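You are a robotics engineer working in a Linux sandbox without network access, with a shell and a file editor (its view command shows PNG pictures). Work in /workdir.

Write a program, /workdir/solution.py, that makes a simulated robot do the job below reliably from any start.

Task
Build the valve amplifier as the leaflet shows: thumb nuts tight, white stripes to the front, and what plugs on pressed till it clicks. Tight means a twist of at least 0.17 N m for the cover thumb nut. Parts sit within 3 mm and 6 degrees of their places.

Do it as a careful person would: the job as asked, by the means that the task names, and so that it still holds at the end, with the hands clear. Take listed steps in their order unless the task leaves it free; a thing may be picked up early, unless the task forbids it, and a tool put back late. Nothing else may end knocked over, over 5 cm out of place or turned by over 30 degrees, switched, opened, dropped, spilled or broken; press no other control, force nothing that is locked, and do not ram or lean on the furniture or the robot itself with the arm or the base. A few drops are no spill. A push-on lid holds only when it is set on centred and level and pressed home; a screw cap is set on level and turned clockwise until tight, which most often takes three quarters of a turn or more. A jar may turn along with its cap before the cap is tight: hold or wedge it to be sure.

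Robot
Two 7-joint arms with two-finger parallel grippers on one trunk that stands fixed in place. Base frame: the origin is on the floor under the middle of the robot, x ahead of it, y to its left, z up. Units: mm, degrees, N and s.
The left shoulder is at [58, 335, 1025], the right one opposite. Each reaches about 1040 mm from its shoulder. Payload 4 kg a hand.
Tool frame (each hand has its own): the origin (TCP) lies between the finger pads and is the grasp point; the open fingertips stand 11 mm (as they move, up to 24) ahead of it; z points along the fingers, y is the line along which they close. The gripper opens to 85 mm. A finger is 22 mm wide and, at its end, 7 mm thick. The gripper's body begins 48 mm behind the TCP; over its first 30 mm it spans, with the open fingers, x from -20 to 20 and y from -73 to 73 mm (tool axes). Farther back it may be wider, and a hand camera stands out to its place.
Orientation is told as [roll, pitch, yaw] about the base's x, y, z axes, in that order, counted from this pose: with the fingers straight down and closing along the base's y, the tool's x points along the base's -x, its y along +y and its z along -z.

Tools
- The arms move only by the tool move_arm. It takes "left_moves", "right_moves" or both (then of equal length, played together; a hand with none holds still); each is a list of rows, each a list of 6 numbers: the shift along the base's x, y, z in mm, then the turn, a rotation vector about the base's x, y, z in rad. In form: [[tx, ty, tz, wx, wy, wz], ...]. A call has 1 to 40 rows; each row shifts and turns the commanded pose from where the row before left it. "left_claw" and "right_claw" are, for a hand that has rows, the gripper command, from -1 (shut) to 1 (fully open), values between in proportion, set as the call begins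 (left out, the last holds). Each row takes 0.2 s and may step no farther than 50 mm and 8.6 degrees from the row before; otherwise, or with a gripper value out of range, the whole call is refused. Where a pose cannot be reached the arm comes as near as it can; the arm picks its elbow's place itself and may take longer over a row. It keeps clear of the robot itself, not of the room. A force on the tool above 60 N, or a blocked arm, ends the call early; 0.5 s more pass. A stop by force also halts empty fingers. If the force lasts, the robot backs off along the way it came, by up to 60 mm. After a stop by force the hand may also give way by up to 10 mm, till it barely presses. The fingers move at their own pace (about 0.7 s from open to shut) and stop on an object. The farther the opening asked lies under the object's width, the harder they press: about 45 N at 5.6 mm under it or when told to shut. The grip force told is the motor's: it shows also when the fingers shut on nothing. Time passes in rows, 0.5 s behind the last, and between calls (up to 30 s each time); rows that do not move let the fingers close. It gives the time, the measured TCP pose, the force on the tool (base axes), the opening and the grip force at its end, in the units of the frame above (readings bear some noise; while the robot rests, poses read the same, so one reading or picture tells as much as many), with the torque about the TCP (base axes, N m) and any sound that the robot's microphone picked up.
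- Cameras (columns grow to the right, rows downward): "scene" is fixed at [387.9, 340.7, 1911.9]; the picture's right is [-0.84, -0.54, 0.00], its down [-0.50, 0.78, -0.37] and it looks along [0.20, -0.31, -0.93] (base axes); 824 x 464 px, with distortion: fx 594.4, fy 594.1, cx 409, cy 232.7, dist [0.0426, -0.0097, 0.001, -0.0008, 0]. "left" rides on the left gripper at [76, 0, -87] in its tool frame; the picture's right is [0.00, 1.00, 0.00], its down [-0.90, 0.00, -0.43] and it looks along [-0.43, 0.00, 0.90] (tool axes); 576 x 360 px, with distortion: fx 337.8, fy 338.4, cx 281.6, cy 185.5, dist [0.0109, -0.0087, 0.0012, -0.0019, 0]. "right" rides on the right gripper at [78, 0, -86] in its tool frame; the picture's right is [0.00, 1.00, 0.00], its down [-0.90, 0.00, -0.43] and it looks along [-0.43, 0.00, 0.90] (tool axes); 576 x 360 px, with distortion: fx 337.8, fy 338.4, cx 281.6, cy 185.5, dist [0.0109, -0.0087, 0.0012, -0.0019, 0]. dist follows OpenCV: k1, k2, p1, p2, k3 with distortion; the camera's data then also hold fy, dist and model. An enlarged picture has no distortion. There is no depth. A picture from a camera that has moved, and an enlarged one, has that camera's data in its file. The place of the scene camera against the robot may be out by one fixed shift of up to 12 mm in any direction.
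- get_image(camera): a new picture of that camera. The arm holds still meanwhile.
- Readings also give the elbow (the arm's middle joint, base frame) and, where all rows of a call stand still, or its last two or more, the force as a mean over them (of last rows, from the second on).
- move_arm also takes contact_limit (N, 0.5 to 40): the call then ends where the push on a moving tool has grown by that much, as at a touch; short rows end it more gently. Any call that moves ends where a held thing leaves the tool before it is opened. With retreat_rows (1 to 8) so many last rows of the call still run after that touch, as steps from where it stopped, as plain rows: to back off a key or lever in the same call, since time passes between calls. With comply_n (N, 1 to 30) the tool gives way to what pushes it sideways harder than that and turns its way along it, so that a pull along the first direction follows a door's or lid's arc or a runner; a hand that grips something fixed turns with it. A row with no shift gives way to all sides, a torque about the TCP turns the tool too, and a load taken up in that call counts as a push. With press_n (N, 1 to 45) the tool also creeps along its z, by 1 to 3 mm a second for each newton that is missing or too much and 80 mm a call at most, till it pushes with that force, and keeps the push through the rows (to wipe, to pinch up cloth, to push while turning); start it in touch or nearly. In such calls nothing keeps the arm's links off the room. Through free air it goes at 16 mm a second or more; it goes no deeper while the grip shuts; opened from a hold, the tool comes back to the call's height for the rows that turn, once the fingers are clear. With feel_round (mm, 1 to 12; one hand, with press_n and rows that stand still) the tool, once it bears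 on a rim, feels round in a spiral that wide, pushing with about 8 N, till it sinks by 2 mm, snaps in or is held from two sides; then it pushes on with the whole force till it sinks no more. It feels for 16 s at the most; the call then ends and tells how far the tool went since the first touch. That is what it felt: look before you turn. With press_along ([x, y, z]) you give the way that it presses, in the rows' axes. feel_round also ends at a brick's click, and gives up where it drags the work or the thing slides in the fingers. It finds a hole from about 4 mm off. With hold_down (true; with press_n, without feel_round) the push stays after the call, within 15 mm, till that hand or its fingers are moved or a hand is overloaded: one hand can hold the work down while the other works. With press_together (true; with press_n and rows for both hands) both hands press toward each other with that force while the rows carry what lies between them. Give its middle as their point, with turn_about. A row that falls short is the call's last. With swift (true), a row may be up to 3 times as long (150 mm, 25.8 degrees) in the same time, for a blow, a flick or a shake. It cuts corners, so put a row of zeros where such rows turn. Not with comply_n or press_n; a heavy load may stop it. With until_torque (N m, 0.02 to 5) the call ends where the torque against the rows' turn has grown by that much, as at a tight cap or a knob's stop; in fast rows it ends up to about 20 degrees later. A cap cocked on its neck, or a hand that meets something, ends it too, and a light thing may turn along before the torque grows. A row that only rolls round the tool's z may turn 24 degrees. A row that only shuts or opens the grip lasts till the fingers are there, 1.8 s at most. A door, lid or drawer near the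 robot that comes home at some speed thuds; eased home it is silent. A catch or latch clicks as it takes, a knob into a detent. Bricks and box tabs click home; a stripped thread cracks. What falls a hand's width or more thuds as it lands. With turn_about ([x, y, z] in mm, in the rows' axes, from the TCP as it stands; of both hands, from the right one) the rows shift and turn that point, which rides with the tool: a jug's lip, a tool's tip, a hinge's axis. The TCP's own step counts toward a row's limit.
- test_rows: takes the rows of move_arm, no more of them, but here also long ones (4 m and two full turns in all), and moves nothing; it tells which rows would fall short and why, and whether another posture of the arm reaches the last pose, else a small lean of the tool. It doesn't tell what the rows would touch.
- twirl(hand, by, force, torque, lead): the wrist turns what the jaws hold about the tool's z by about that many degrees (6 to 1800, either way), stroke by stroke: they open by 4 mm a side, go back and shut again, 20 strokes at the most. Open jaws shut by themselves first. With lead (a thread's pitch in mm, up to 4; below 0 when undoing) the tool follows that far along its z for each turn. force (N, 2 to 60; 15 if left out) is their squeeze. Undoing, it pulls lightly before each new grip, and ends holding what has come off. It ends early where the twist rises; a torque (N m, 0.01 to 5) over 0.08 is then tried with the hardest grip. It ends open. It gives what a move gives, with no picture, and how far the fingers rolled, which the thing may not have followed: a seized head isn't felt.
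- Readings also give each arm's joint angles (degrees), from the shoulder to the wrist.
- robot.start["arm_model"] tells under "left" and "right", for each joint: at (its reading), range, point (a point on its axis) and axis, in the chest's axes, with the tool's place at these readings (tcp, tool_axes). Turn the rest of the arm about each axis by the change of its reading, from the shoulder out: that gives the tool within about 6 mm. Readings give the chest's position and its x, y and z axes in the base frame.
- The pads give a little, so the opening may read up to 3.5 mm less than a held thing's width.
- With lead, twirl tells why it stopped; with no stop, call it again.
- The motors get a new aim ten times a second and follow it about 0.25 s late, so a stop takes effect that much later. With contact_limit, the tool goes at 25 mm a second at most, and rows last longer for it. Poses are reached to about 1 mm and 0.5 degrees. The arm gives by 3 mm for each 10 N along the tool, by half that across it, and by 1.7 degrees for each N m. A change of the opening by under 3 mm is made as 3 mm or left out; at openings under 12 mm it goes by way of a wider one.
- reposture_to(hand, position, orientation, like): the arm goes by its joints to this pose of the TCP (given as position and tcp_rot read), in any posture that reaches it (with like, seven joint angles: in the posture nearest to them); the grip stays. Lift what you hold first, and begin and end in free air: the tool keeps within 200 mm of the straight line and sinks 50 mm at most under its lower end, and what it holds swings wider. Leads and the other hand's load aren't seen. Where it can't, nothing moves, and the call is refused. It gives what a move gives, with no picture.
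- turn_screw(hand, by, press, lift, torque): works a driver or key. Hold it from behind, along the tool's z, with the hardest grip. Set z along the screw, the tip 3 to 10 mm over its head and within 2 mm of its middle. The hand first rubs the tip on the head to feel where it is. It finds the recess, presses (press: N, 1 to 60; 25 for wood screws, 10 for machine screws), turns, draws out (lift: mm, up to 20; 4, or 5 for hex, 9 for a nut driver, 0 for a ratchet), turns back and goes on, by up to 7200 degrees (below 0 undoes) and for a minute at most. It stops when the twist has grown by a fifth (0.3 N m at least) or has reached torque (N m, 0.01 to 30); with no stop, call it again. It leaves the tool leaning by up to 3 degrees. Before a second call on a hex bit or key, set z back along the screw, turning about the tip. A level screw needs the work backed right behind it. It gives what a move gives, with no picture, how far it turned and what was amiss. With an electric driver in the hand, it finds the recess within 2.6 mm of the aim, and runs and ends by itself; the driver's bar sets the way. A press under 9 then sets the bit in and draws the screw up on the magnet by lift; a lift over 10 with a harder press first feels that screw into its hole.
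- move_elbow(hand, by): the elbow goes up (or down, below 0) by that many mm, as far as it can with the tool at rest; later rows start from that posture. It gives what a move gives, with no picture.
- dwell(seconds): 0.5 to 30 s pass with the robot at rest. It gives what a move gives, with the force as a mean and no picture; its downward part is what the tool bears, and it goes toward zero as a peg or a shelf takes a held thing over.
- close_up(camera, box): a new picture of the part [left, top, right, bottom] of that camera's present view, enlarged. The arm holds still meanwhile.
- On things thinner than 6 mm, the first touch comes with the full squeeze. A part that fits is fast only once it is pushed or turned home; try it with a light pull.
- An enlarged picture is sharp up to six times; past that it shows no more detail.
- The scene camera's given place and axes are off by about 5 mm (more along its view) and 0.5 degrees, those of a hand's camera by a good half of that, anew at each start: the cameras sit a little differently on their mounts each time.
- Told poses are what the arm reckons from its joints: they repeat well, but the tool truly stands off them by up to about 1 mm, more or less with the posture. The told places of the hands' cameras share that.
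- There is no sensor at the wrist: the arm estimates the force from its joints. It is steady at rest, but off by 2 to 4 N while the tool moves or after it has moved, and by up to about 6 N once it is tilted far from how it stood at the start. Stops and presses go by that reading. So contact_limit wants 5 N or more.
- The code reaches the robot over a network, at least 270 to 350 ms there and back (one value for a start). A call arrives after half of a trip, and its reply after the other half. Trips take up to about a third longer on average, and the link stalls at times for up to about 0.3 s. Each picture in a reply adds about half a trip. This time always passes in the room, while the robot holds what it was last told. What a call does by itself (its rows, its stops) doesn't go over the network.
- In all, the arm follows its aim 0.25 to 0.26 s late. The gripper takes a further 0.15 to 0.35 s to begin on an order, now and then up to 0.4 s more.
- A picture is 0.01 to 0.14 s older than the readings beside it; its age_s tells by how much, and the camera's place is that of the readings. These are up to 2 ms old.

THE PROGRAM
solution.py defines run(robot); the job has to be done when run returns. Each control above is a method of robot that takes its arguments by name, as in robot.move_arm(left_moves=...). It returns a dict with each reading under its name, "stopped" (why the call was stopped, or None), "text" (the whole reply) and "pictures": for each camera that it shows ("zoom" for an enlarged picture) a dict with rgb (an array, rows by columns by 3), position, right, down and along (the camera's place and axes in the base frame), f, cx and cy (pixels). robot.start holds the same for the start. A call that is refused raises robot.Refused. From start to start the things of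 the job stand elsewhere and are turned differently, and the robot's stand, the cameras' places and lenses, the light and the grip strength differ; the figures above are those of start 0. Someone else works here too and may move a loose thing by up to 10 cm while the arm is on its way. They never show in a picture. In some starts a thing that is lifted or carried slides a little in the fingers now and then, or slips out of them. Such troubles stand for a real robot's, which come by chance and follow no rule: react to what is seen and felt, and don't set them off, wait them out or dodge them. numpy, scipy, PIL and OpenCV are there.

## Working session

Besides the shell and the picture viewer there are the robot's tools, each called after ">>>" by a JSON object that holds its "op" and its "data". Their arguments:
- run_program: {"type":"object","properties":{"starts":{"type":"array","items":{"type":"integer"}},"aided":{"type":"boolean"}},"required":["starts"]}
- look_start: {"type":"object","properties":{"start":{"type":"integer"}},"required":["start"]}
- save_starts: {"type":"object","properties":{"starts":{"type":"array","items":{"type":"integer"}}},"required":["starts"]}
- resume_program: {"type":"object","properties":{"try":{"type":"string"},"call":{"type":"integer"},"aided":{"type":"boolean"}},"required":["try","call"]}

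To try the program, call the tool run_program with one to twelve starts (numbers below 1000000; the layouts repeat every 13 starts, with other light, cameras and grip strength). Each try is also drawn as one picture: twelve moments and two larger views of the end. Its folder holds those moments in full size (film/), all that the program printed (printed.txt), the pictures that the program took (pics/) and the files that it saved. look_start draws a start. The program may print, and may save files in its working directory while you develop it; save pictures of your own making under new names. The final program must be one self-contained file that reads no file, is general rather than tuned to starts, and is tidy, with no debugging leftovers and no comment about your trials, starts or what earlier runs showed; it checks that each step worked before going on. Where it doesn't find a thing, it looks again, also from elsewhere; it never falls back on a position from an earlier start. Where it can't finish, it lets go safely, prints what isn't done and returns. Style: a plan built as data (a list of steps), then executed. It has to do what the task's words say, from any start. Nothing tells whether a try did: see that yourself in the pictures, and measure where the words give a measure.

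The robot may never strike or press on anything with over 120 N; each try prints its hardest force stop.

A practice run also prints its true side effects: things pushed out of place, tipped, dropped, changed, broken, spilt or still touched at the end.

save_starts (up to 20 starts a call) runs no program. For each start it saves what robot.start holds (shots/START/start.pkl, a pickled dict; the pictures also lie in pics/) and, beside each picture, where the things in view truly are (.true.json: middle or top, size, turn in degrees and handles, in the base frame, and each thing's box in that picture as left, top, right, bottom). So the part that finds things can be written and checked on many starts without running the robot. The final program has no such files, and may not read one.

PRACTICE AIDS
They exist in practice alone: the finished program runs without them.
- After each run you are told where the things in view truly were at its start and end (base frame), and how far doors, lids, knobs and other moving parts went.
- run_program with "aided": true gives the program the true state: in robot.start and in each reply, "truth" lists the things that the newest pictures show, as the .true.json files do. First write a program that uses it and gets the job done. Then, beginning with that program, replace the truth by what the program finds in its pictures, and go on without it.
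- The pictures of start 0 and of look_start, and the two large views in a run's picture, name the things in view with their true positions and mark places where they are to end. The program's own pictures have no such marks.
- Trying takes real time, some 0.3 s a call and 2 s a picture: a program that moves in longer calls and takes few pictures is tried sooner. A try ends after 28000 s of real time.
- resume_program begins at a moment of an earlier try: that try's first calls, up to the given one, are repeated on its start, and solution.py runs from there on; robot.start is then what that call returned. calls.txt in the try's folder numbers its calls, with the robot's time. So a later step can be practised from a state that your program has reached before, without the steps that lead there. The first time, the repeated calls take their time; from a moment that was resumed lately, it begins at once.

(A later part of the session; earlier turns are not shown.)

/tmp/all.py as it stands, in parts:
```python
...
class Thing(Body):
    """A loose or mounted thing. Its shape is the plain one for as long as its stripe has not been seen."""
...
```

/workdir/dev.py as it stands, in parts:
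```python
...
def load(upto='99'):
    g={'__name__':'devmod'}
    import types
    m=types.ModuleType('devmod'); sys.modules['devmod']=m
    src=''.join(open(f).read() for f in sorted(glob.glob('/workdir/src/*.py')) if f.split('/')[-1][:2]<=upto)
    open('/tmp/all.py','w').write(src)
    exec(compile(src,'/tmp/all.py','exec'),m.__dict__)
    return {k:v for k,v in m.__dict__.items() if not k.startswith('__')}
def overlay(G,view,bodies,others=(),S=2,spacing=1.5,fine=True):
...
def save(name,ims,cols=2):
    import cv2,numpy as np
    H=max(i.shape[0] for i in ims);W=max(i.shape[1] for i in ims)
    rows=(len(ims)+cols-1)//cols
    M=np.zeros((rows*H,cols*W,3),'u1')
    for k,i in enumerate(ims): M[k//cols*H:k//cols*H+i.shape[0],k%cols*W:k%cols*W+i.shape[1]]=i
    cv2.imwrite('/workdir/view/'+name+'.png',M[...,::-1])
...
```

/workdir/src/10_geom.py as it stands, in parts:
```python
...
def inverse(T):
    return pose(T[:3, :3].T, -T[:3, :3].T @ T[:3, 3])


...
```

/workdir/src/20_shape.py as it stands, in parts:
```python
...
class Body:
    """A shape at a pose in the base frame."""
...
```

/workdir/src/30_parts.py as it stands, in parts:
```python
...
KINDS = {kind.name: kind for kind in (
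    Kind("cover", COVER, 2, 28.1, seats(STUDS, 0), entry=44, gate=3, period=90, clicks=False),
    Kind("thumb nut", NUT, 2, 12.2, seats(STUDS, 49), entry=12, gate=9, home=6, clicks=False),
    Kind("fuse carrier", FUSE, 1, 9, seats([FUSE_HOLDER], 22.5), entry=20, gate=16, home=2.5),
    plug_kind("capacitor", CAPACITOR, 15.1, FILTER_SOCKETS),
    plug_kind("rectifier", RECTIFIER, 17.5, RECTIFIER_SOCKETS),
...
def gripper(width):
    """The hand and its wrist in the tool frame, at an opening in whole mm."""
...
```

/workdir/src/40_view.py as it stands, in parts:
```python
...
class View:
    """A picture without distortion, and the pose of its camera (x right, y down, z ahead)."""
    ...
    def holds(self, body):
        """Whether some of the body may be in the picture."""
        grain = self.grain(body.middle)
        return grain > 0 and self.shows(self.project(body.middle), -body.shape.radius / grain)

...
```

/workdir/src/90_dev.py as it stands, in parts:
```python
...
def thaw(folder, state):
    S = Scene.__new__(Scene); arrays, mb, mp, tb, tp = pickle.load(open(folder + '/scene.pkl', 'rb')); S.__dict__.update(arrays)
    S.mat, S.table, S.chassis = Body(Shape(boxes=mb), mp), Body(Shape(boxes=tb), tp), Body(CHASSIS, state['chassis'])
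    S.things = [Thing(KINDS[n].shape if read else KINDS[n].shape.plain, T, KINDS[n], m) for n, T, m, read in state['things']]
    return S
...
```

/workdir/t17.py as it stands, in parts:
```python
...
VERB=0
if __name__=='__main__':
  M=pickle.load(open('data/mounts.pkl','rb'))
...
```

```bash
cd /workdir; cat > vv.py <<'EOF'
import dev,pickle,sys,cv2,numpy as np
G=dev.load(); globals().update(G)
def get(folder,n):
    d=pickle.load(open(f'{folder}/v/{n}.pkl','rb'))
    v=View.__new__(View); v.rgb=cv2.imdecode(d['jpg'],cv2.IMREAD_COLOR).astype('f4'); v.told=d['told']; v.pose=d['pose']; v.f=d['f']; v.centre=d['centre']
    v.size=np.array(v.rgb.shape[1::-1]); v.softer={}; v.width=d['width']; v.tool=d['tool']
    v.hands=[Body(gripper(round(np.clip(v.width+2,0,85))),d['tool'])]
    S=thaw(folder,d) if d['chassis'] is not None else None
    held=None
    if d['load']:
        (n_,T,m,read),grasp,w=d['load']; held=Thing(KINDS[n_].shape if read else KINDS[n_].shape.plain,d['tool']@inverse(grasp),KINDS[n_],m)
    return v,S,held,d
if __name__=='__main__':
    folder=sys.argv[1]; ims=[]
    plain='-p' in sys.argv
    for n in [a for a in sys.argv[2:] if a!='-p']:
        v,S,held,d=get(folder,int(n))
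        bodies=[b for b in [S.chassis,*S.things]+([held] if held else []) if v.holds(b)] if S else []
        im=dev.overlay(G,v,[] if plain else bodies,S.bodies()+([held] if held else []) if S else [],S=1 if len(sys.argv)>6 else 1.4,spacing=2)
        cv2.putText(im,n,(5,20),0,0.7,(255,255,0),2); ims.append(im)
    dev.save('vv',ims,2 if len(ims)<5 else 3)
EOF
OMP_NUM_THREADS=1 python3 vv.py runs/018_start14 12 13; cat src/20_shape.py | sed -n 1,120p
```

```text
# ---------------------------------------------------------------------------
# Shapes: turned profiles, boxes and painted marks
# ---------------------------------------------------------------------------

# How each material may look, the commonest look first (then in shade or in glare): its colour in an
# evenly exposed picture, and how much its brightness and its two hues vary.
LOOKS = {
    "mat": [(168, 143, 103, .13, .025, .03), (110, 92, 66, .22, .03, .035), (56, 46, 33, .3, .04, .05)],
    "table": [(165, 94, 60, .16, .05, .04), (190, 133, 99, .13, .07, .04), (100, 56, 38, .3, .07, .05)],
    "plate": [(218, 207, 156, .1, .025, .045), (170, 153, 102, .2, .03, .04)],
    "wall": [(159, 147, 97, .23, .03, .045)],
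    "cheek": [(115, 80, 54, .25, .05, .045)],
    "china": [(238, 238, 225, .1, .03, .035)],
    "china side": [(186, 178, 149, .16, .035, .065)],
    "hole": [(24, 23, 17, .47, .14, .14)],
    "groove": [(85, 80, 72, .35, .035, .035), (168, 168, 157, .22, .03, .03)],
    "mark": [(205, 110, 100, .2, .15, .05)],
    "iron": [(76, 69, 59, .27, .05, .09), (154, 63, 15, .2, .1, .12)],
    "steel": [(172, 167, 146, .25, .045, .09)],
    "green top": [(76, 106, 91, .13, .065, .03)],
    "green": [(46, 64, 52, .22, .1, .04)],
    "brass": [(174, 139, 57, .17, .04, .07)],
    "brass side": [(100, 67, 23, .22, .06, .12)],
    "orange": [(211, 131, 62, .18, .09, .1)],
    "black": [(44, 36, 26, .32, .06, .1), (56, 53, 50, .38, .04, .04)],
    "stripe": [(215, 212, 200, .2, .05, .06)],
    "blue": [(62, 102, 172, .23, .11, .1), (121, 134, 166, .27, .08, .1)],
    "lid": [(224, 227, 221, .13, .04, .05)],
    "red": [(142, 44, 29, .25, .16, .08)],
    "brown": [(78, 45, 24, .3, .07, .07)],
    "glass": [(100, 94, 82, .38, .04, .05), (95, 62, 42, .3, .15, .06)],
    "mirror": [(120, 122, 121, .42, .035, .035), (62, 50, 40, .32, .09, .08)],
    "wood top": [(228, 209, 157, .11, .03, .045)],
    "wood": [(139, 109, 68, .26, .04, .045)],
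    "bore": [(85, 62, 32, .33, .05, .06)],
    "gloss": [(47, 44, 41, .15, .035, .03), (125, 105, 85, .4, .08, .1)],
    "pins": [(91, 83, 73, .45, .06, .06)],
    "finger": [(45, 44, 44, .5, .06, .06)],
    "rubber": [(30, 29, 29, .3, .06, .06)],
    "pad": [(140, 135, 135, .3, .06, .06)],
}
MATERIAL = {name: index for index, name in enumerate(LOOKS)}
PALETTE = np.float32([looks[0][:3] for looks in LOOKS.values()])
SHINY = np.array([name in ("steel", "mirror", "glass", "finger", "lid", "gloss", "pins") for name in LOOKS])


class Shape:
    """A solid in its own frame, which can be traced by rays and gives its edges.

    lathes: ((x, y), profile); a profile is r, z, material, r, z, ... and runs upward on the outside.
    boxes: (low corner, high corner, side material, top material).
    marks: thin boxes of paint, as (low corner, high corner, material).
    """

    def __init__(self, lathes=(), boxes=(), marks=()):
        self.lathes, self.boxes, self.marks = list(lathes), list(boxes), list(marks)
        bands = [(*centre, *profile[i:i + 2], *profile[i + 3:i + 5], MATERIAL[profile[i + 2]])
                 for centre, profile in self.lathes for i in range(0, len(profile) - 2, 3)]
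        self.bands = np.array(bands, float).reshape(-1, 7)
        blocks = self.boxes + [(low, high, paint, paint) for low, high, paint in self.marks]
        self.blocks = np.array([(*low, *high, MATERIAL[side], MATERIAL[top])
                                for low, high, side, top in blocks], float).reshape(-1, 8)
        x, y, r0, z0, r1, z1, _ = self.bands.T
        r = np.maximum(r0, r1)
        self.low = np.vstack([np.c_[x - r, y - r, np.minimum(z0, z1)], self.blocks[:, :3]]).min(0)
        self.high = np.vstack([np.c_[x + r, y + r, np.maximum(z0, z1)], self.blocks[:, 3:6]]).max(0)
        self.middle = (self.low + self.high) / 2
        self.radius = np.linalg.norm(self.high - self.low) / 2
        lows, highs = self.blocks[:, :3], self.blocks[:, 3:6]
        self.bounds = np.vstack([np.c_[x, y, (z0 + z1) / 2, np.hypot(r, (z1 - z0) / 2)],  # a ball round each piece
                                 np.c_[(lows + highs) / 2, np.linalg.norm(highs - lows, axis=1) / 2]])
        self.drums = self._drums()

    def plain(self):
        """The same without its marks."""
        return Shape(self.lathes, self.boxes) if self.marks else self

    def _drums(self):
        """Upright cylinders (x, y, r, bottom, top) that enclose the turned parts."""
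        drums = []
        for x, y, r0, z0, r1, z1, _ in self.bands:
            if z1 > z0:
                r = max(r0, r1)
                if drums and drums[-1][:2] == [x, y] and abs(drums[-1][2] - r) < 1.5 and drums[-1][4] >= z0:
                    drums[-1][2], drums[-1][4] = max(drums[-1][2], r), z1
                else:
                    drums.append([x, y, r, z0, z1])
        return np.array(drums, float).reshape(-1, 5)

    def gap(self, points):
        """The distance from each point to the solid, below zero inside it."""
        p = points[:, None, :]
        x, y, r, bottom, top = self.drums.T
        outside = np.stack([np.hypot(p[..., 0] - x, p[..., 1] - y) - r,
                            np.maximum(bottom - p[..., 2], p[..., 2] - top)], -1)
        boxes = self.blocks[:len(self.boxes)]
        gaps = [np.linalg.norm(np.maximum(d, 0), axis=-1) + np.minimum(d.max(-1), 0)
                for d in (outside, np.maximum(boxes[:, :3] - p, p - boxes[:, 3:6]))]
        return np.hstack(gaps).min(1)

    @functools.lru_cache(maxsize=None)
    def skin(self, spacing):
        """Points spread over the surface, with their normals, materials and areas."""
        points, normals, materials, areas = [], [], [], []

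        def spread(length, least=1):
            count = max(least, int(round(length / spacing)))
            return (np.arange(count) + 0.5) / count

        for x, y, r0, z0, r1, z1, material in self.bands:
            length = np.hypot(r1 - r0, z1 - z0)
            steps = spread(length)
            for ring, s in enumerate(steps):
                r = r0 + s * (r1 - r0)
                a = 2 * np.pi * spread(2 * np.pi * r, 4) + 2.4 * ring
                points.append(np.c_[x + r * np.cos(a), y + r * np.sin(a), z0 + s * (z1 - z0) + 0 * a])
                normals.append(np.c_[(z1 - z0) * np.cos(a), (z1 - z0) * np.sin(a), r0 - r1 + 0 * a] / length)
```

View /workdir/view/vv.png

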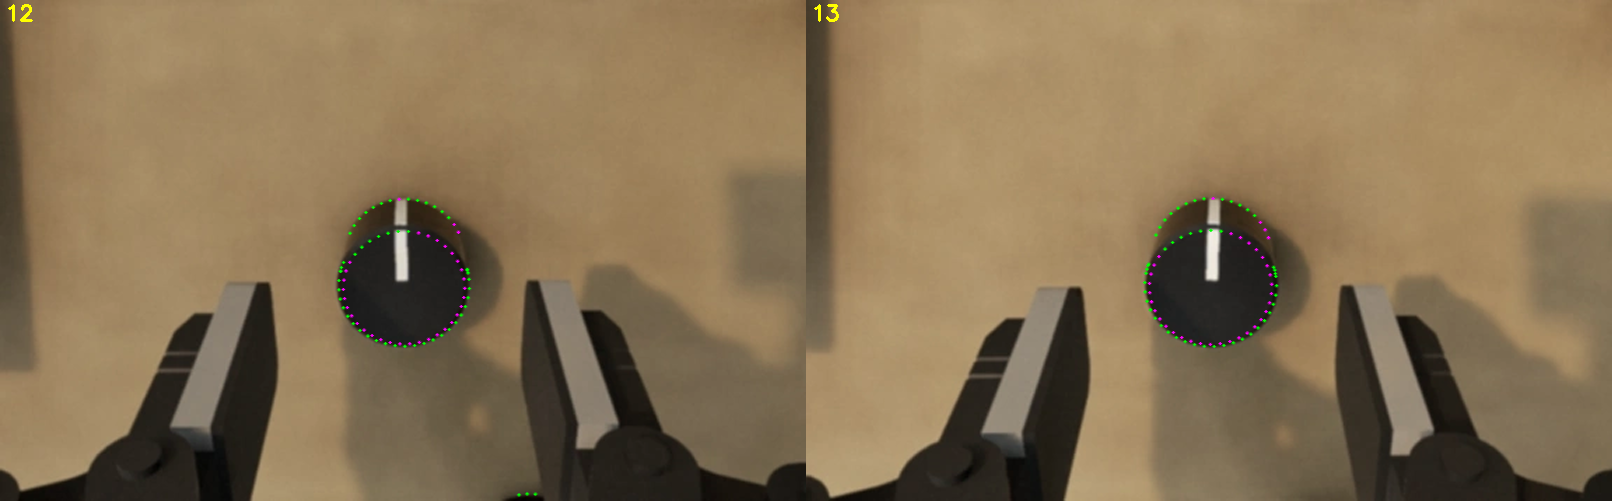

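```bash
cd /workdir; ls runs; grep -h -A1 "^press\|^feel" runs/*/printed.txt | cut -c1-230 | head -60; grep -h "stroke\|probe" runs/017_start1/log.txt | cut -c1-230 | tail -22
```

```text
002_start8
003_start1
004_start1
005_start7
006_start7
007_start1
008_start1
009_start1
010_start1
011_start1
012_start1
012_start14
012_start27
012_start40
013_start1
014_start1
015_start104
015_start110
016_start105
016_start106
016_start107
016_start108
016_start109
016_start111
016_start112
016_start113
016_start114
016_start115
016_start116
017_start1
017_start4
018_start1
018_start14
018_start4
press: t=299.0 p=[754.4  41.7 880.2] err=[0. 0. 0.] [0. 0. 0.] F=[-1.2  1.1  9.3] M=[-0.09  0.39 -0.04] w=29.6 g=52.6 | 
   truth filter capacitor [753.0, 42.0, 859.0] -83.0 0 [823.0, 894.0]
press: t=301.4 p=[754.3  41.8 880.2] err=[0. 0. 0.] [0. 0. 0.] F=[-3.6  1.7 19.6] M=[-0.05  0.57 -0.03] w=29.6 g=52.5 | 
   truth filter capacitor [753.0, 42.0, 859.0] -83.0 0 [823.0, 894.0]
press: t=303.9 p=[754.5  41.8 880.2] err=[0. 0. 0.] [0. 0. 0.] F=[-6.1  2.3 28.7] M=[ 0.01  0.67 -0.02] w=29.6 g=53.5 | 
   truth filter capacitor [753.0, 42.0, 859.0] -83.0 0 [823.0, 894.0]
press: t=306.4 p=[755.5  41.7 880.2] err=[0. 0. 0.] [0. 0. 0.] F=[-6.   2.6 38.3] M=[-0.04  0.58 -0.09] w=29.6 g=52.3 | 
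   truth filter capacitor [755.0, 42.0, 859.0] -83.0 2 [822.0, 895.0]
--
press: t=29.8 p=[762.3  32.1 870.4] err=[0. 0. 0.] [0. 0. 0.] F=[ 0.  -1.   7.4] M=[0.15 0.23 0.09] w=30.0 g=38.6 | 
  height 2.3999999999999773
press: t=31.7 p=[762.3  32.1 870.3] err=[0. 0. 0.] [0. 0. 0.] F=[-2.7  0.  13.8] M=[0.23 0.36 0.09] w=30.0 g=39.0 | 
  height 2.2999999999999545
press: t=33.6 p=[762.6  31.8 870.2] err=[0. 0. 0.] [0. 0. 0.] F=[-6.4  1.6 21.3] M=[0.26 0.45 0.09] w=30.0 g=38.4 | 
  height 2.2000000000000455
press: t=35.4 p=[762.4  32.1 869.2] err=[0. 0. 0.] [0. 0. 0.] F=[-11.5   4.5  28.6] M=[0.39 0.51 0.15] w=30.0 g=38.7 | heard: snap
  height 1.2000000000000455
press: t=37.3 p=[762.6  31.9 868. ] err=[0. 0. 0.] [0. 0. 0.] F=[-16.8   6.8  38.7] M=[0.45 0.52 0.13] w=30.0 g=38.9 | 
  height 0.0
--
press: t=70.1 p=[762.2 -71.5 869.9] err=[0. 0. 0.] [0. 0. 0.] F=[-7.2  2.4  5.4] M=[0.29 0.11 0.09] w=30.0 g=38.6 | heard: snap
  height 1.8999999999999773
press: t=71.9 p=[762.1 -71.5 869.9] err=[0. 0. 0.] [0. 0. 0.] F=[-12.3   5.5  19. ] M=[0.42 0.38 0.08] w=30.0 g=38.6 | 
  height 1.8999999999999773
press: t=73.9 p=[763.1 -71.7 867.8] err=[0. 0. 0.] [0. 0. 0.] F=[-19.6  10.6  36.5] M=[0.5  0.64 0.19] w=30.0 g=39.3 | 
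  height -0.20000000000004547
--
press: t=103.3 p=[688.6 101.7 880.6] err=[0. 0. 0.] [0. 0. 0.] F=[-1.2  0.7  9.6] M=[ 0.13  0.2  -0.03] w=28.3 g=38.6 | 
  height 2.6000000000000227
press: t=105.3 p=[688.9 101.5 880.1] err=[0. 0. 0.] [0. 0. 0.] F=[-5.9  2.2 20. ] M=[ 0.25  0.44 -0.02] w=28.3 g=38.8 | 
  height 2.1000000000000227
press: t=107.2 p=[688.6 102.  879.1] err=[0. 0. 0.] [0. 0. 0.] F=[-15.6   4.9  39.8] M=[0.41 0.52 0.07] w=28.3 g=38.7 | heard: snap
  height 1.1000000000000227
--
press: t=25.2 p=[628.  -77.8 843.9] err=[0. 0. 0.] [0. 0. 0.] F=[-0.7 -1.   8.6] M=[-0.09  0.13 -0.21] w=25.6 g=51.4 | 
  height 4.399999999999977
press: t=27.0 p=[628.  -77.8 843.9] err=[0. 0. 0.] [0. 0. 0.] F=[-3.5 -2.2 15.8] M=[-0.14  0.2  -0.22] w=25.6 g=51.3 | 
  height 4.399999999999977
press: t=28.8 p=[628.  -77.8 843.8] err=[0. 0. 0.] [0. 0. 0.] F=[-6.1 -3.5 23. ] M=[-0.2   0.27 -0.19] w=25.6 g=51.6 | 
  height 4.2999999999999545
press: t=30.6 p=[627.9 -78.1 842.7] err=[0. 0. 0.] [0. 0. 0.] F=[-9.7 -7.8 29.1] M=[ 0.01  0.27 -0.14] w=25.6 g=51.5 | heard: snap
  height 3.2000000000000455
press: t=32.5 p=[628.  -78.2 842.3] err=[0. 0. 0.] [0. 0. 0.] F=[-14.2  -9.8  40.3] M=[ 0.04  0.23 -0.16] w=25.6 g=51.8 | 
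  height 2.7999999999999545
--
feel: t=34.1 p=[759.   32.8 870.6] err=[0. 0. 0.] [0. 0. 0.] F=[-0.7 -2.   2.9] M=[0.16 0.07 0.19] w=30.0 g=52.1 | the left tool went since the first touch: [-2.8, -0.4, 0.5] ; stopped in row 3 (left hand): it sank and bears again
  height 2.6000000000000227
--
press: t=63.6 p=[688.5 -20.1 890.5] err=[0. 0. 0.] [0. 0. 0.] F=[-1.8  0.1  9.7] M=[0.33 0.26 0.14] w=35.3 g=51.8 | 
  height 2.5
press: t=65.5 p=[688.7 -20.2 890.3] err=[0. 0. 0.] [0. 0. 0.] F=[-5.4  2.3 19.9] M=[0.44 0.5  0.13] w=35.3 g=51.9 | 
  height 2.2999999999999545
press: t=67.3 p=[688.4 -19.5 889.4] err=[0. 0. 0.] [0. 0. 0.] F=[-14.4   6.9  39.3] M=[0.56 0.53 0.24] w=35.3 g=51.8 | heard: snap
  height 1.3999999999999773
--
press: t=96.6 p=[626.9 102.  871.9] err=[0. 0. 0.] [0. 0. 0.] F=[-2.  -0.3  9.4] M=[ 0.13 -0.2   0.14] w=30.7 g=51.6 | 
  height 10.899999999999977
press: t=98.4 p=[630.9 101.7 870.4] err=[0. 0. 0.] [0. 0. 0.] F=[ 1.7 -0.1 19.2] M=[ 0.14 -0.03  0.05] w=30.7 g=52.1 | 
  height 9.399999999999977
press: t=100.3 p=[636.3 101.7 866.9] err=[0. 0. 0.] [0. 0. 0.] F=[ 1.3  3.2 39.5] M=[0.26 0.2  0.04] w=30.7 g=51.9 | 
[51 v21 108s] strokes left 30 231.2588825235669 140
[59 v22 130s] stroke 140 140 0.06 [-0.1 -0.3  0.3] [ 0.5 -0.4  0.2] 25.8 None
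[62 v22 140s] stroke 280 140 0.12 [-0.3 -0.1  0.2] [ 2.7 -2.  -1.2] 25.8 None
[65 v22 152s] stroke 420 140 0.03 [-0.1 -0.4  0.2] [ 2.2 -1.6  0.9] 25.5 None
[68 v22 163s] stroke 560 140 0.06 [-0.1 -0.2  0. ] [ 1.1 -1.1 -0.1] 24.1 None
[71 v22 174s] stroke 700 140 -0.06 [-0.1 -0.1  0.3] [ 1.2 -0.5  1.7] 24.1 None
[74 v22 185s] stroke 840 140 0.11 [-0.2 -0.4  0.2] [ 1.8 -2.1 -0.2] 24.1 None
[77 v22 195s] stroke 980 140 0.01 [-0.  -0.3  0.2] [ 1.4 -1.7  0.4] 24.1 None
[80 v22 207s] stroke 1120 140 0.05 [ 0.  -0.1  0.3] [ 3.7 -3.3  0.8] 24.1 None
[83 v22 218s] stroke 1260 140 -0.09 [ 0.  -0.1  0.2] [ 0.3  0.1 -0.3] 24.1 None
[86 v22 229s] stroke 1400 140 0.04 [ 0.  -0.4  0.2] [-0.3 -1.4  0.1] 24.1 None
[89 v22 239s] stroke 1540 140 -0.07 [-0.1 -0.2  0.3] [ 3.2 -2.4  0.2] 24.1 None
[92 v22 251s] stroke 1680 140 -0.08 [-0.2 -0.3  0.2] [-0.1  0.   0.4] 24.1 None
[95 v22 264s] stroke 1819 140 -0.07 [-0.2 -0.3  0.2] [-0.3  0.7  0.9] 24.1 stopped in row 7 (left hand): the torque grew by the amount asked; the commanded pose is now the measured one
[96 v22 265s] probe [-0.3 -0.3  0.3] 24.1
[97 v22 267s] probe [-0.3 -0.3  0.3] 24.1
[98 v22 268s] probe [-0.3 -0.2  0.3] 24.1
```

```bash
cd /workdir; sed -n 55,80p e3.py; cat xlib.py | head -60
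```

```text
    x.snap(h,h.pose[:3,3]-[0,0,20],50)
    P=tool_pose((762,32,823+45),0,20)
    x.say('over',h,x.arrive(h,up(P,80)))
    x.say('over',h,x.arrive(h,up(P,17)))
    x.snap(h,[762,32,835],40)
    x.near('capacitor',P[:2,3])
    x.say('in',h,h.move(up(P,-3),step=2,contact_limit=6))
    x.near('capacitor',P[:2,3])
    for f in (10,20,30,40):
        x.say('press',h,h.follow([h.aim]*5,press_n=f,press_along=[0,0,-1]))
        x.near('capacitor',P[:2,3])
    x.snap(h,[762,32,835],40)
    x.say(' open',h,h.grip(45))
    x.say('up',h,h.move(up(h.aim,70)))
    x.snap(h,[762,32,835],40)

import pickle
np.set_printoptions(precision=2,suppress=True,linewidth=200)
class XP:
    def __init__(s,robot,start=None):
        s.robot=robot
        if 'arm_model' not in robot.start:
            base=pickle.load(open('/workdir/shots/%d/start.pkl'%start,'rb')); now=dict(robot.start)
            class R: pass
            r=R(); r.start=base; s.link=Link(robot); s.link.robot=r; s.link.readings=dict(base)
            s.H={n:Hand(s.link,n) for n in ('left','right')}
            s.link.robot=robot; s.link.readings.update(now)
            for h in s.H.values(): h.aim=h.pose
        else:
            s.link=Link(robot); s.H={n:Hand(s.link,n) for n in ('left','right')}
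    def truth(s,name,cam='scene'):
        r=s.link.call('get_image',camera=cam)
        out=[t for t in r['truth'] if name in t['name']] if isinstance(r['truth'],list) else [t for t in r['truth']['things'] if name in t['name']]
        for t in out: print('   truth',{k:v for k,v in t.items() if k not in('box','size')})
        return out
    def say(s,tag,h,r=None):
        T=h.pose
        extra=''
        if r is not None:
            extra=' | '+' ; '.join(l for l in r['text'].split('\n') if not l.startswith(('left_','right_','time','chest','truth','left joints allow','right joints allow')))[:400]
        print(f"{tag}: t={s.link.readings['time']:.1f} p={T[:3,3]} err={T[:3,3]-h.aim[:3,3]} {np.degrees(rotvec(T[:3,:3]@h.aim[:3,:3].T))} F={h.reading('force')} M={h.reading('wrist_torque')} w={h.width} g={h.reading('grasp_force')}{extra}")
    def go(s,h,T,width=None):
        opts=[(h.arm.follow(h.reading('joint angles'),p)[1],p) for p in (blend(h.aim,T),blend(h.aim,T,True))]
        e,p=opts[0] if opts[0][0]>2 else opts[1]
        if e<2: print('HARD',[o[0] for o in opts]); e,p=max(opts,key=lambda o:o[0])
        r=h.follow(p,width=width); return r
    def snap(s,h,P,r=30):
        return h.picture(np.asarray(P,float)+np.vstack([np.eye(3),-np.eye(3)])*r)
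    def scene(s,P,r=60):
        lens=View(s.link.call('get_image',camera='scene')['pictures']['scene'])
        return s.link.close_up('scene',lens,np.asarray(P,float)+np.vstack([np.eye(3),-np.eye(3)])*r,np.eye(4))
    def arrive(s,h,T,width=None):
        r=s.go(h,T,width)
        for _ in range(3):
            if distance(h.pose,T)<0.9 and angle_between(h.pose,T)<.6: break
            h.aim=h.pose; r=h.move(T)
        return r
    def near(s,name,P):
        r=s.link.call('get_image',camera='scene'); out=[t for t in r['truth'] if name in t['name']]
        for cam in ('left','right'):
            if not out or min(np.linalg.norm(np.array(t['centre'][:2])-P[:2]) for t in out)>60:
                out+=[t for t in s.link.call('get_image',camera=cam)['truth'] if name in t['name']]
        t=min(out,key=lambda t:np.linalg.norm(np.array(t['centre'][:2])-P[:2])); print('   truth',t['name'],t['centre'],t['yaw'],t['tilt'],t['foot_top_z']); return t
def up(T,d): return shift(0,0,d)@T
```

```bash
cd /workdir; grep -n "stroke" runs/017_start4/log.txt | head; grep -A12 "strokes" runs/017_start4/log.txt | cut -c1-250 | head -30; ls runs/017_start4 runs/017_start4/film; grep -n "" runs/017_start4/calls.txt | sed -n 50,66p | cut -c1-250; grep -A12 "probe" runs/017_start1/log.txt | cut -c1-250 | tail -12
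```

```text
37:[49 v20 105s] strokes left 30 231.27137529473617 140
40:[57 v21 129s] stroke 140 140 0.01 [-0.7 -0.3  0.2] [-1.5  2.2 -3.3] 24.0 stopped in row 7 (left hand): the torque grew by the amount asked; the commanded pose is now the measured one
[49 v20 105s] strokes left 30 231.27137529473617 140
[52 v21 116s] chassis 0.85 306 [ 0.3 -0.5  0.2 -0.  -0.1  0. ]
[57 v21 129s]   call move_arm {'swift': True, 'until_torque': 0.45} stopped in row 7 (left hand): the torque grew by the amount asked; the commanded pose is now the measured one [] [-1.5, 2.2, -3.3] 24.0 []
[57 v21 129s] stroke 140 140 0.01 [-0.7 -0.3  0.2] [-1.5  2.2 -3.3] 24.0 stopped in row 7 (left hand): the torque grew by the amount asked; the commanded pose is now the measured one
[58 v21 131s] probe [-0.6 -0.4  0.1] 24.0
[59 v21 132s] probe [-0.7  0.  -0. ] 24.0
[60 v21 133s] probe [-0.7  0.  -0. ] 24.0
[62 v21 141s] PRINT stopped, because the thumb nut is not on its stud. Not done: tighten thumb nut 1, put on fuse carrier 1, put on capacitor 1, put on capacitor 2, put on power valve 1, put on knob 1
[63 v21 143s]   call move_arm {} stopped in row 2 (left hand): the held thing left the tool; the commanded pose is now the measured one [] [1.5, -1.1, 0.6] 0.0 []
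runs/017_start4:
calls.txt
cp16.pkl
cp33.pkl
cp49.pkl
film
film.png
log.txt
pics
printed.txt
scene.pkl
solution.py
v

runs/017_start4/film:
00_0s.png
01_9s.png
02_55s.png
03_63s.png
04_78s.png
05_86s.png
06_99s.png
07_104s.png
08_118s.png
09_125s.png
10_139s.png
11_143s.png
50:50 111.3 s move_arm
51:51 115.7 s move_arm
52:52 116.0 s close_up
53:53 118.0 s move_arm
54:54 120.2 s move_arm
55:55 123.0 s move_arm
56:56 124.7 s move_arm
57:57 129.2 s move_arm
58:58 130.6 s move_arm
59:59 132.1 s move_arm
60:60 133.1 s move_arm
61:61 139.4 s move_arm
62:62 141.3 s move_arm
63:63 142.8 s move_arm
[100 v22 272s] PRINT done: tighten thumb nut 1
[100 v22 272s] == done; next: put on fuse carrier 1 cpu 32
[100 v22 272s] plan fuse carrier [ 811.8 -491.4  759.6] right 29.0 margin 5.0 w 18 tilts 15 0 to [ 600.  -377.   770.7] 90 False
[101 v22 282s] PRINT   the left hand did not get through: it fell short
[101 v22 282s] plan fuse carrier [ 811.8 -491.4  759.6] right 29.0 margin 5.0 w 18 tilts 15 0 to [ 600.  -377.   770.7] 90 False
[104 v23 290s] review fuse carrier 90 [ 811.8 -491.4  759.6] [ 1.   0.4 -0.1] 0.85 69 2.5
[104 v23 290s] plan fuse carrier [ 812.8 -491.   759.5] right 28.8 margin 9.0 w 18 tilts 21 15 to [ 600.  -377.   770.7] 90 False
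[106 v24 295s] review fuse carrier 90 [ 812.8 -491.   759.5] [-0.2 -0.1  0.1] 0.8 63 3.4
[109 v25 299s] at grasp 0.77 80 1.5 [-0.  -0.1 -0.2  0.  -0.   0.1] hand off [ 0.9 -0.4  0.5]
[113 v26 305s] held 0.7 73 [[ 0.2  0.6 -0.4] [ 0.1 -0.   0. ]] 0.71 75 [[ 4.2  0.3  1.3] [ 0.2  1.3 -0.1]]
[113 v26 305s] line up [ 0.6 -0.2 15.2] 0.3 0.74
[115 v26 309s] lowered -0.0
```

```bash
cd /workdir; python3 -c "
import cv2,numpy as np
ims=[cv2.imread(f'runs/017_start4/film/{n}.png') for n in ('08_118s','09_125s','10_139s','11_143s')]
print(ims[0].shape)
cv2.imwrite('view/f.png',np.vstack([np.hstack(ims[:2]),np.hstack(ims[2:])]))"; cat runs/017_start4/printed.txt | tail -20 | cut -c1-300
```

```text
(400, 640, 3)
Traceback (most recent call last):
  File "solution.py", line 2222, in run
    job.finish()
    ~~~~~~~~~~^^
  File "solution.py", line 2191, in finish
    self.park(hand)
    ~~~~~~~~~^^^^^^
  File "solution.py", line 1822, in park
    self.go(hand, tool_pose((400, 500 * hand.side, 1080), 180, -10))
    ~~~~~~~^^^^^^^^^^^^^^^^^^^^^^^^^^^^^^^^^^^^^^^^^^^^^^^^^^^^^^^^^
  File "solution.py", line 1817, in go
    hand.travel(T, self.terrain(), points, width)
    ~~~~~~~~~~~^^^^^^^^^^^^^^^^^^^^^^^^^^^^^^^^^^
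  File "solution.py", line 1447, in travel
    raise Trouble(f"the {self.name} hand did not get through: {stopped or 'it fell short'}")
<run_path>.Trouble: the left hand did not get through: stopped in row 2 (left hand): the held thing left the tool; the commanded pose is now the measured one
```

View /workdir/view/f.png

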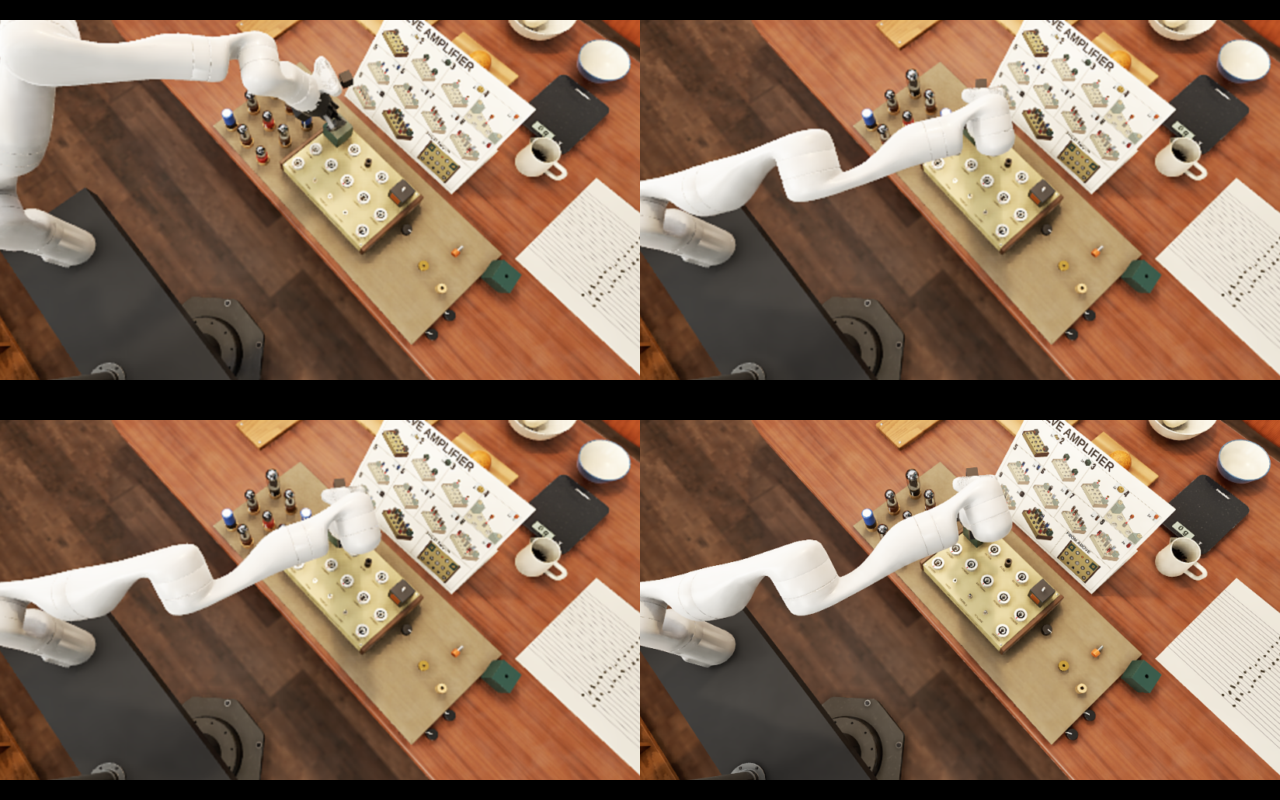

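```bash
cd /workdir; grep -h -B3 -A3 "pop" runs/*/printed.txt | cut -c1-260 | head -60; cat e5.py | head -70
```

```text
   truth pointer knob [628.0, -78.0, 824.0] -90.0 0 [814.0, 833.0]
turn: t=36.9 p=[630.7 -77.5 834.8] err=[ 2.7  0.7 -7.5] [-0.24  0.14 -1.  ] F=[-5.3 -2.2 27.2] M=[-0.41  0.28 -0.39] w=25.6 g=52.0 | 
   truth pointer knob [628.0, -78.0, 824.0] -90.0 0 [814.0, 833.0]
turn: t=38.7 p=[632.  -77.4 836.3] err=[0. 0. 0.] [0. 0. 0.] F=[0.1 0.8 1.7] M=[-0.27  0.04  0.08] w=25.2 g=51.7 | heard: pop ; stops so far: 1, the hardest at 60 N ; stopped in row 2 (right hand): the force on the tool passed its limit at 60 N (the readings a
turn: t=39.9 p=[632.  -78.3 835.9] err=[ 0.  -0.9 -0.4] [-0.  -0.1  0.3] F=[ 2.  -0.3  3.9] M=[-0.33  0.34  0.  ] w=25.2 g=52.0 | stops so far: 1, the hardest at 60 N
turn: t=41.1 p=[632.2 -78.8 835.9] err=[ 0.2 -1.4 -0.4] [-0.12 -0.08  0.2 ] F=[ 0.9 -0.7  2.7] M=[-0.38  0.4  -0.07] w=25.2 g=52.0 | stops so far: 1, the hardest at 60 N
turn: t=42.3 p=[631.9 -77.8 836.1] err=[-0.1 -0.4 -0.2] [-0.09 -0.21  0.2 ] F=[0.4 0.8 2.6] M=[-0.36  0.09  0.13] w=25.2 g=51.2 | stops so far: 1, the hardest at 60 N
def run(robot):
    x=XP(robot,1); h=x.H['right']
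    c=np.array([762,-138,860.])
    P=tool_pose(c+[0,0,7],196+65,-22)@shift(0,0,-23.5)
    x.say('start',h)
    h.grip(40); x.arrive(h,up(P,1.0)); x.near('transformer',c[:2])
    def snd(r): return [l for l in r['text'].split('\n') if 'heard' in l or 'stopped' in l]
    for k in range(3):
        A=h.aim; h.follow([A],width=0); x.say('gripped',h)
        for i in range(1,17):
            r=h.follow([turn(Z,-8*i,c)@A]); print(k,i,h.reading('wrist_torque'),h.reading('force'),round(np.degrees(rotvec(h.pose[:3,:3]@h.aim[:3,:3].T))[2],1),h.width,snd(r))
            if i%4==0: x.near('nut',c[:2])
        B=h.aim; h.follow([B]+[turn(Z,128*i/6,c)@B for i in range(1,7)],width=40,swift=True)
        x.near('nut',c[:2]); x.near('transformer',c[:2])
    h.move(shift(-30,0,50)@h.aim); x.snap(h,c,40)
```

```bash
cd /workdir; OMP_NUM_THREADS=1 python3 vv.py runs/018_start4 16 18 19 20; cp view/vv.png view/vv1.png;  OMP_NUM_THREADS=1 python3 vv.py runs/018_start1 11 12 14 15
```

```text
(no output)
```

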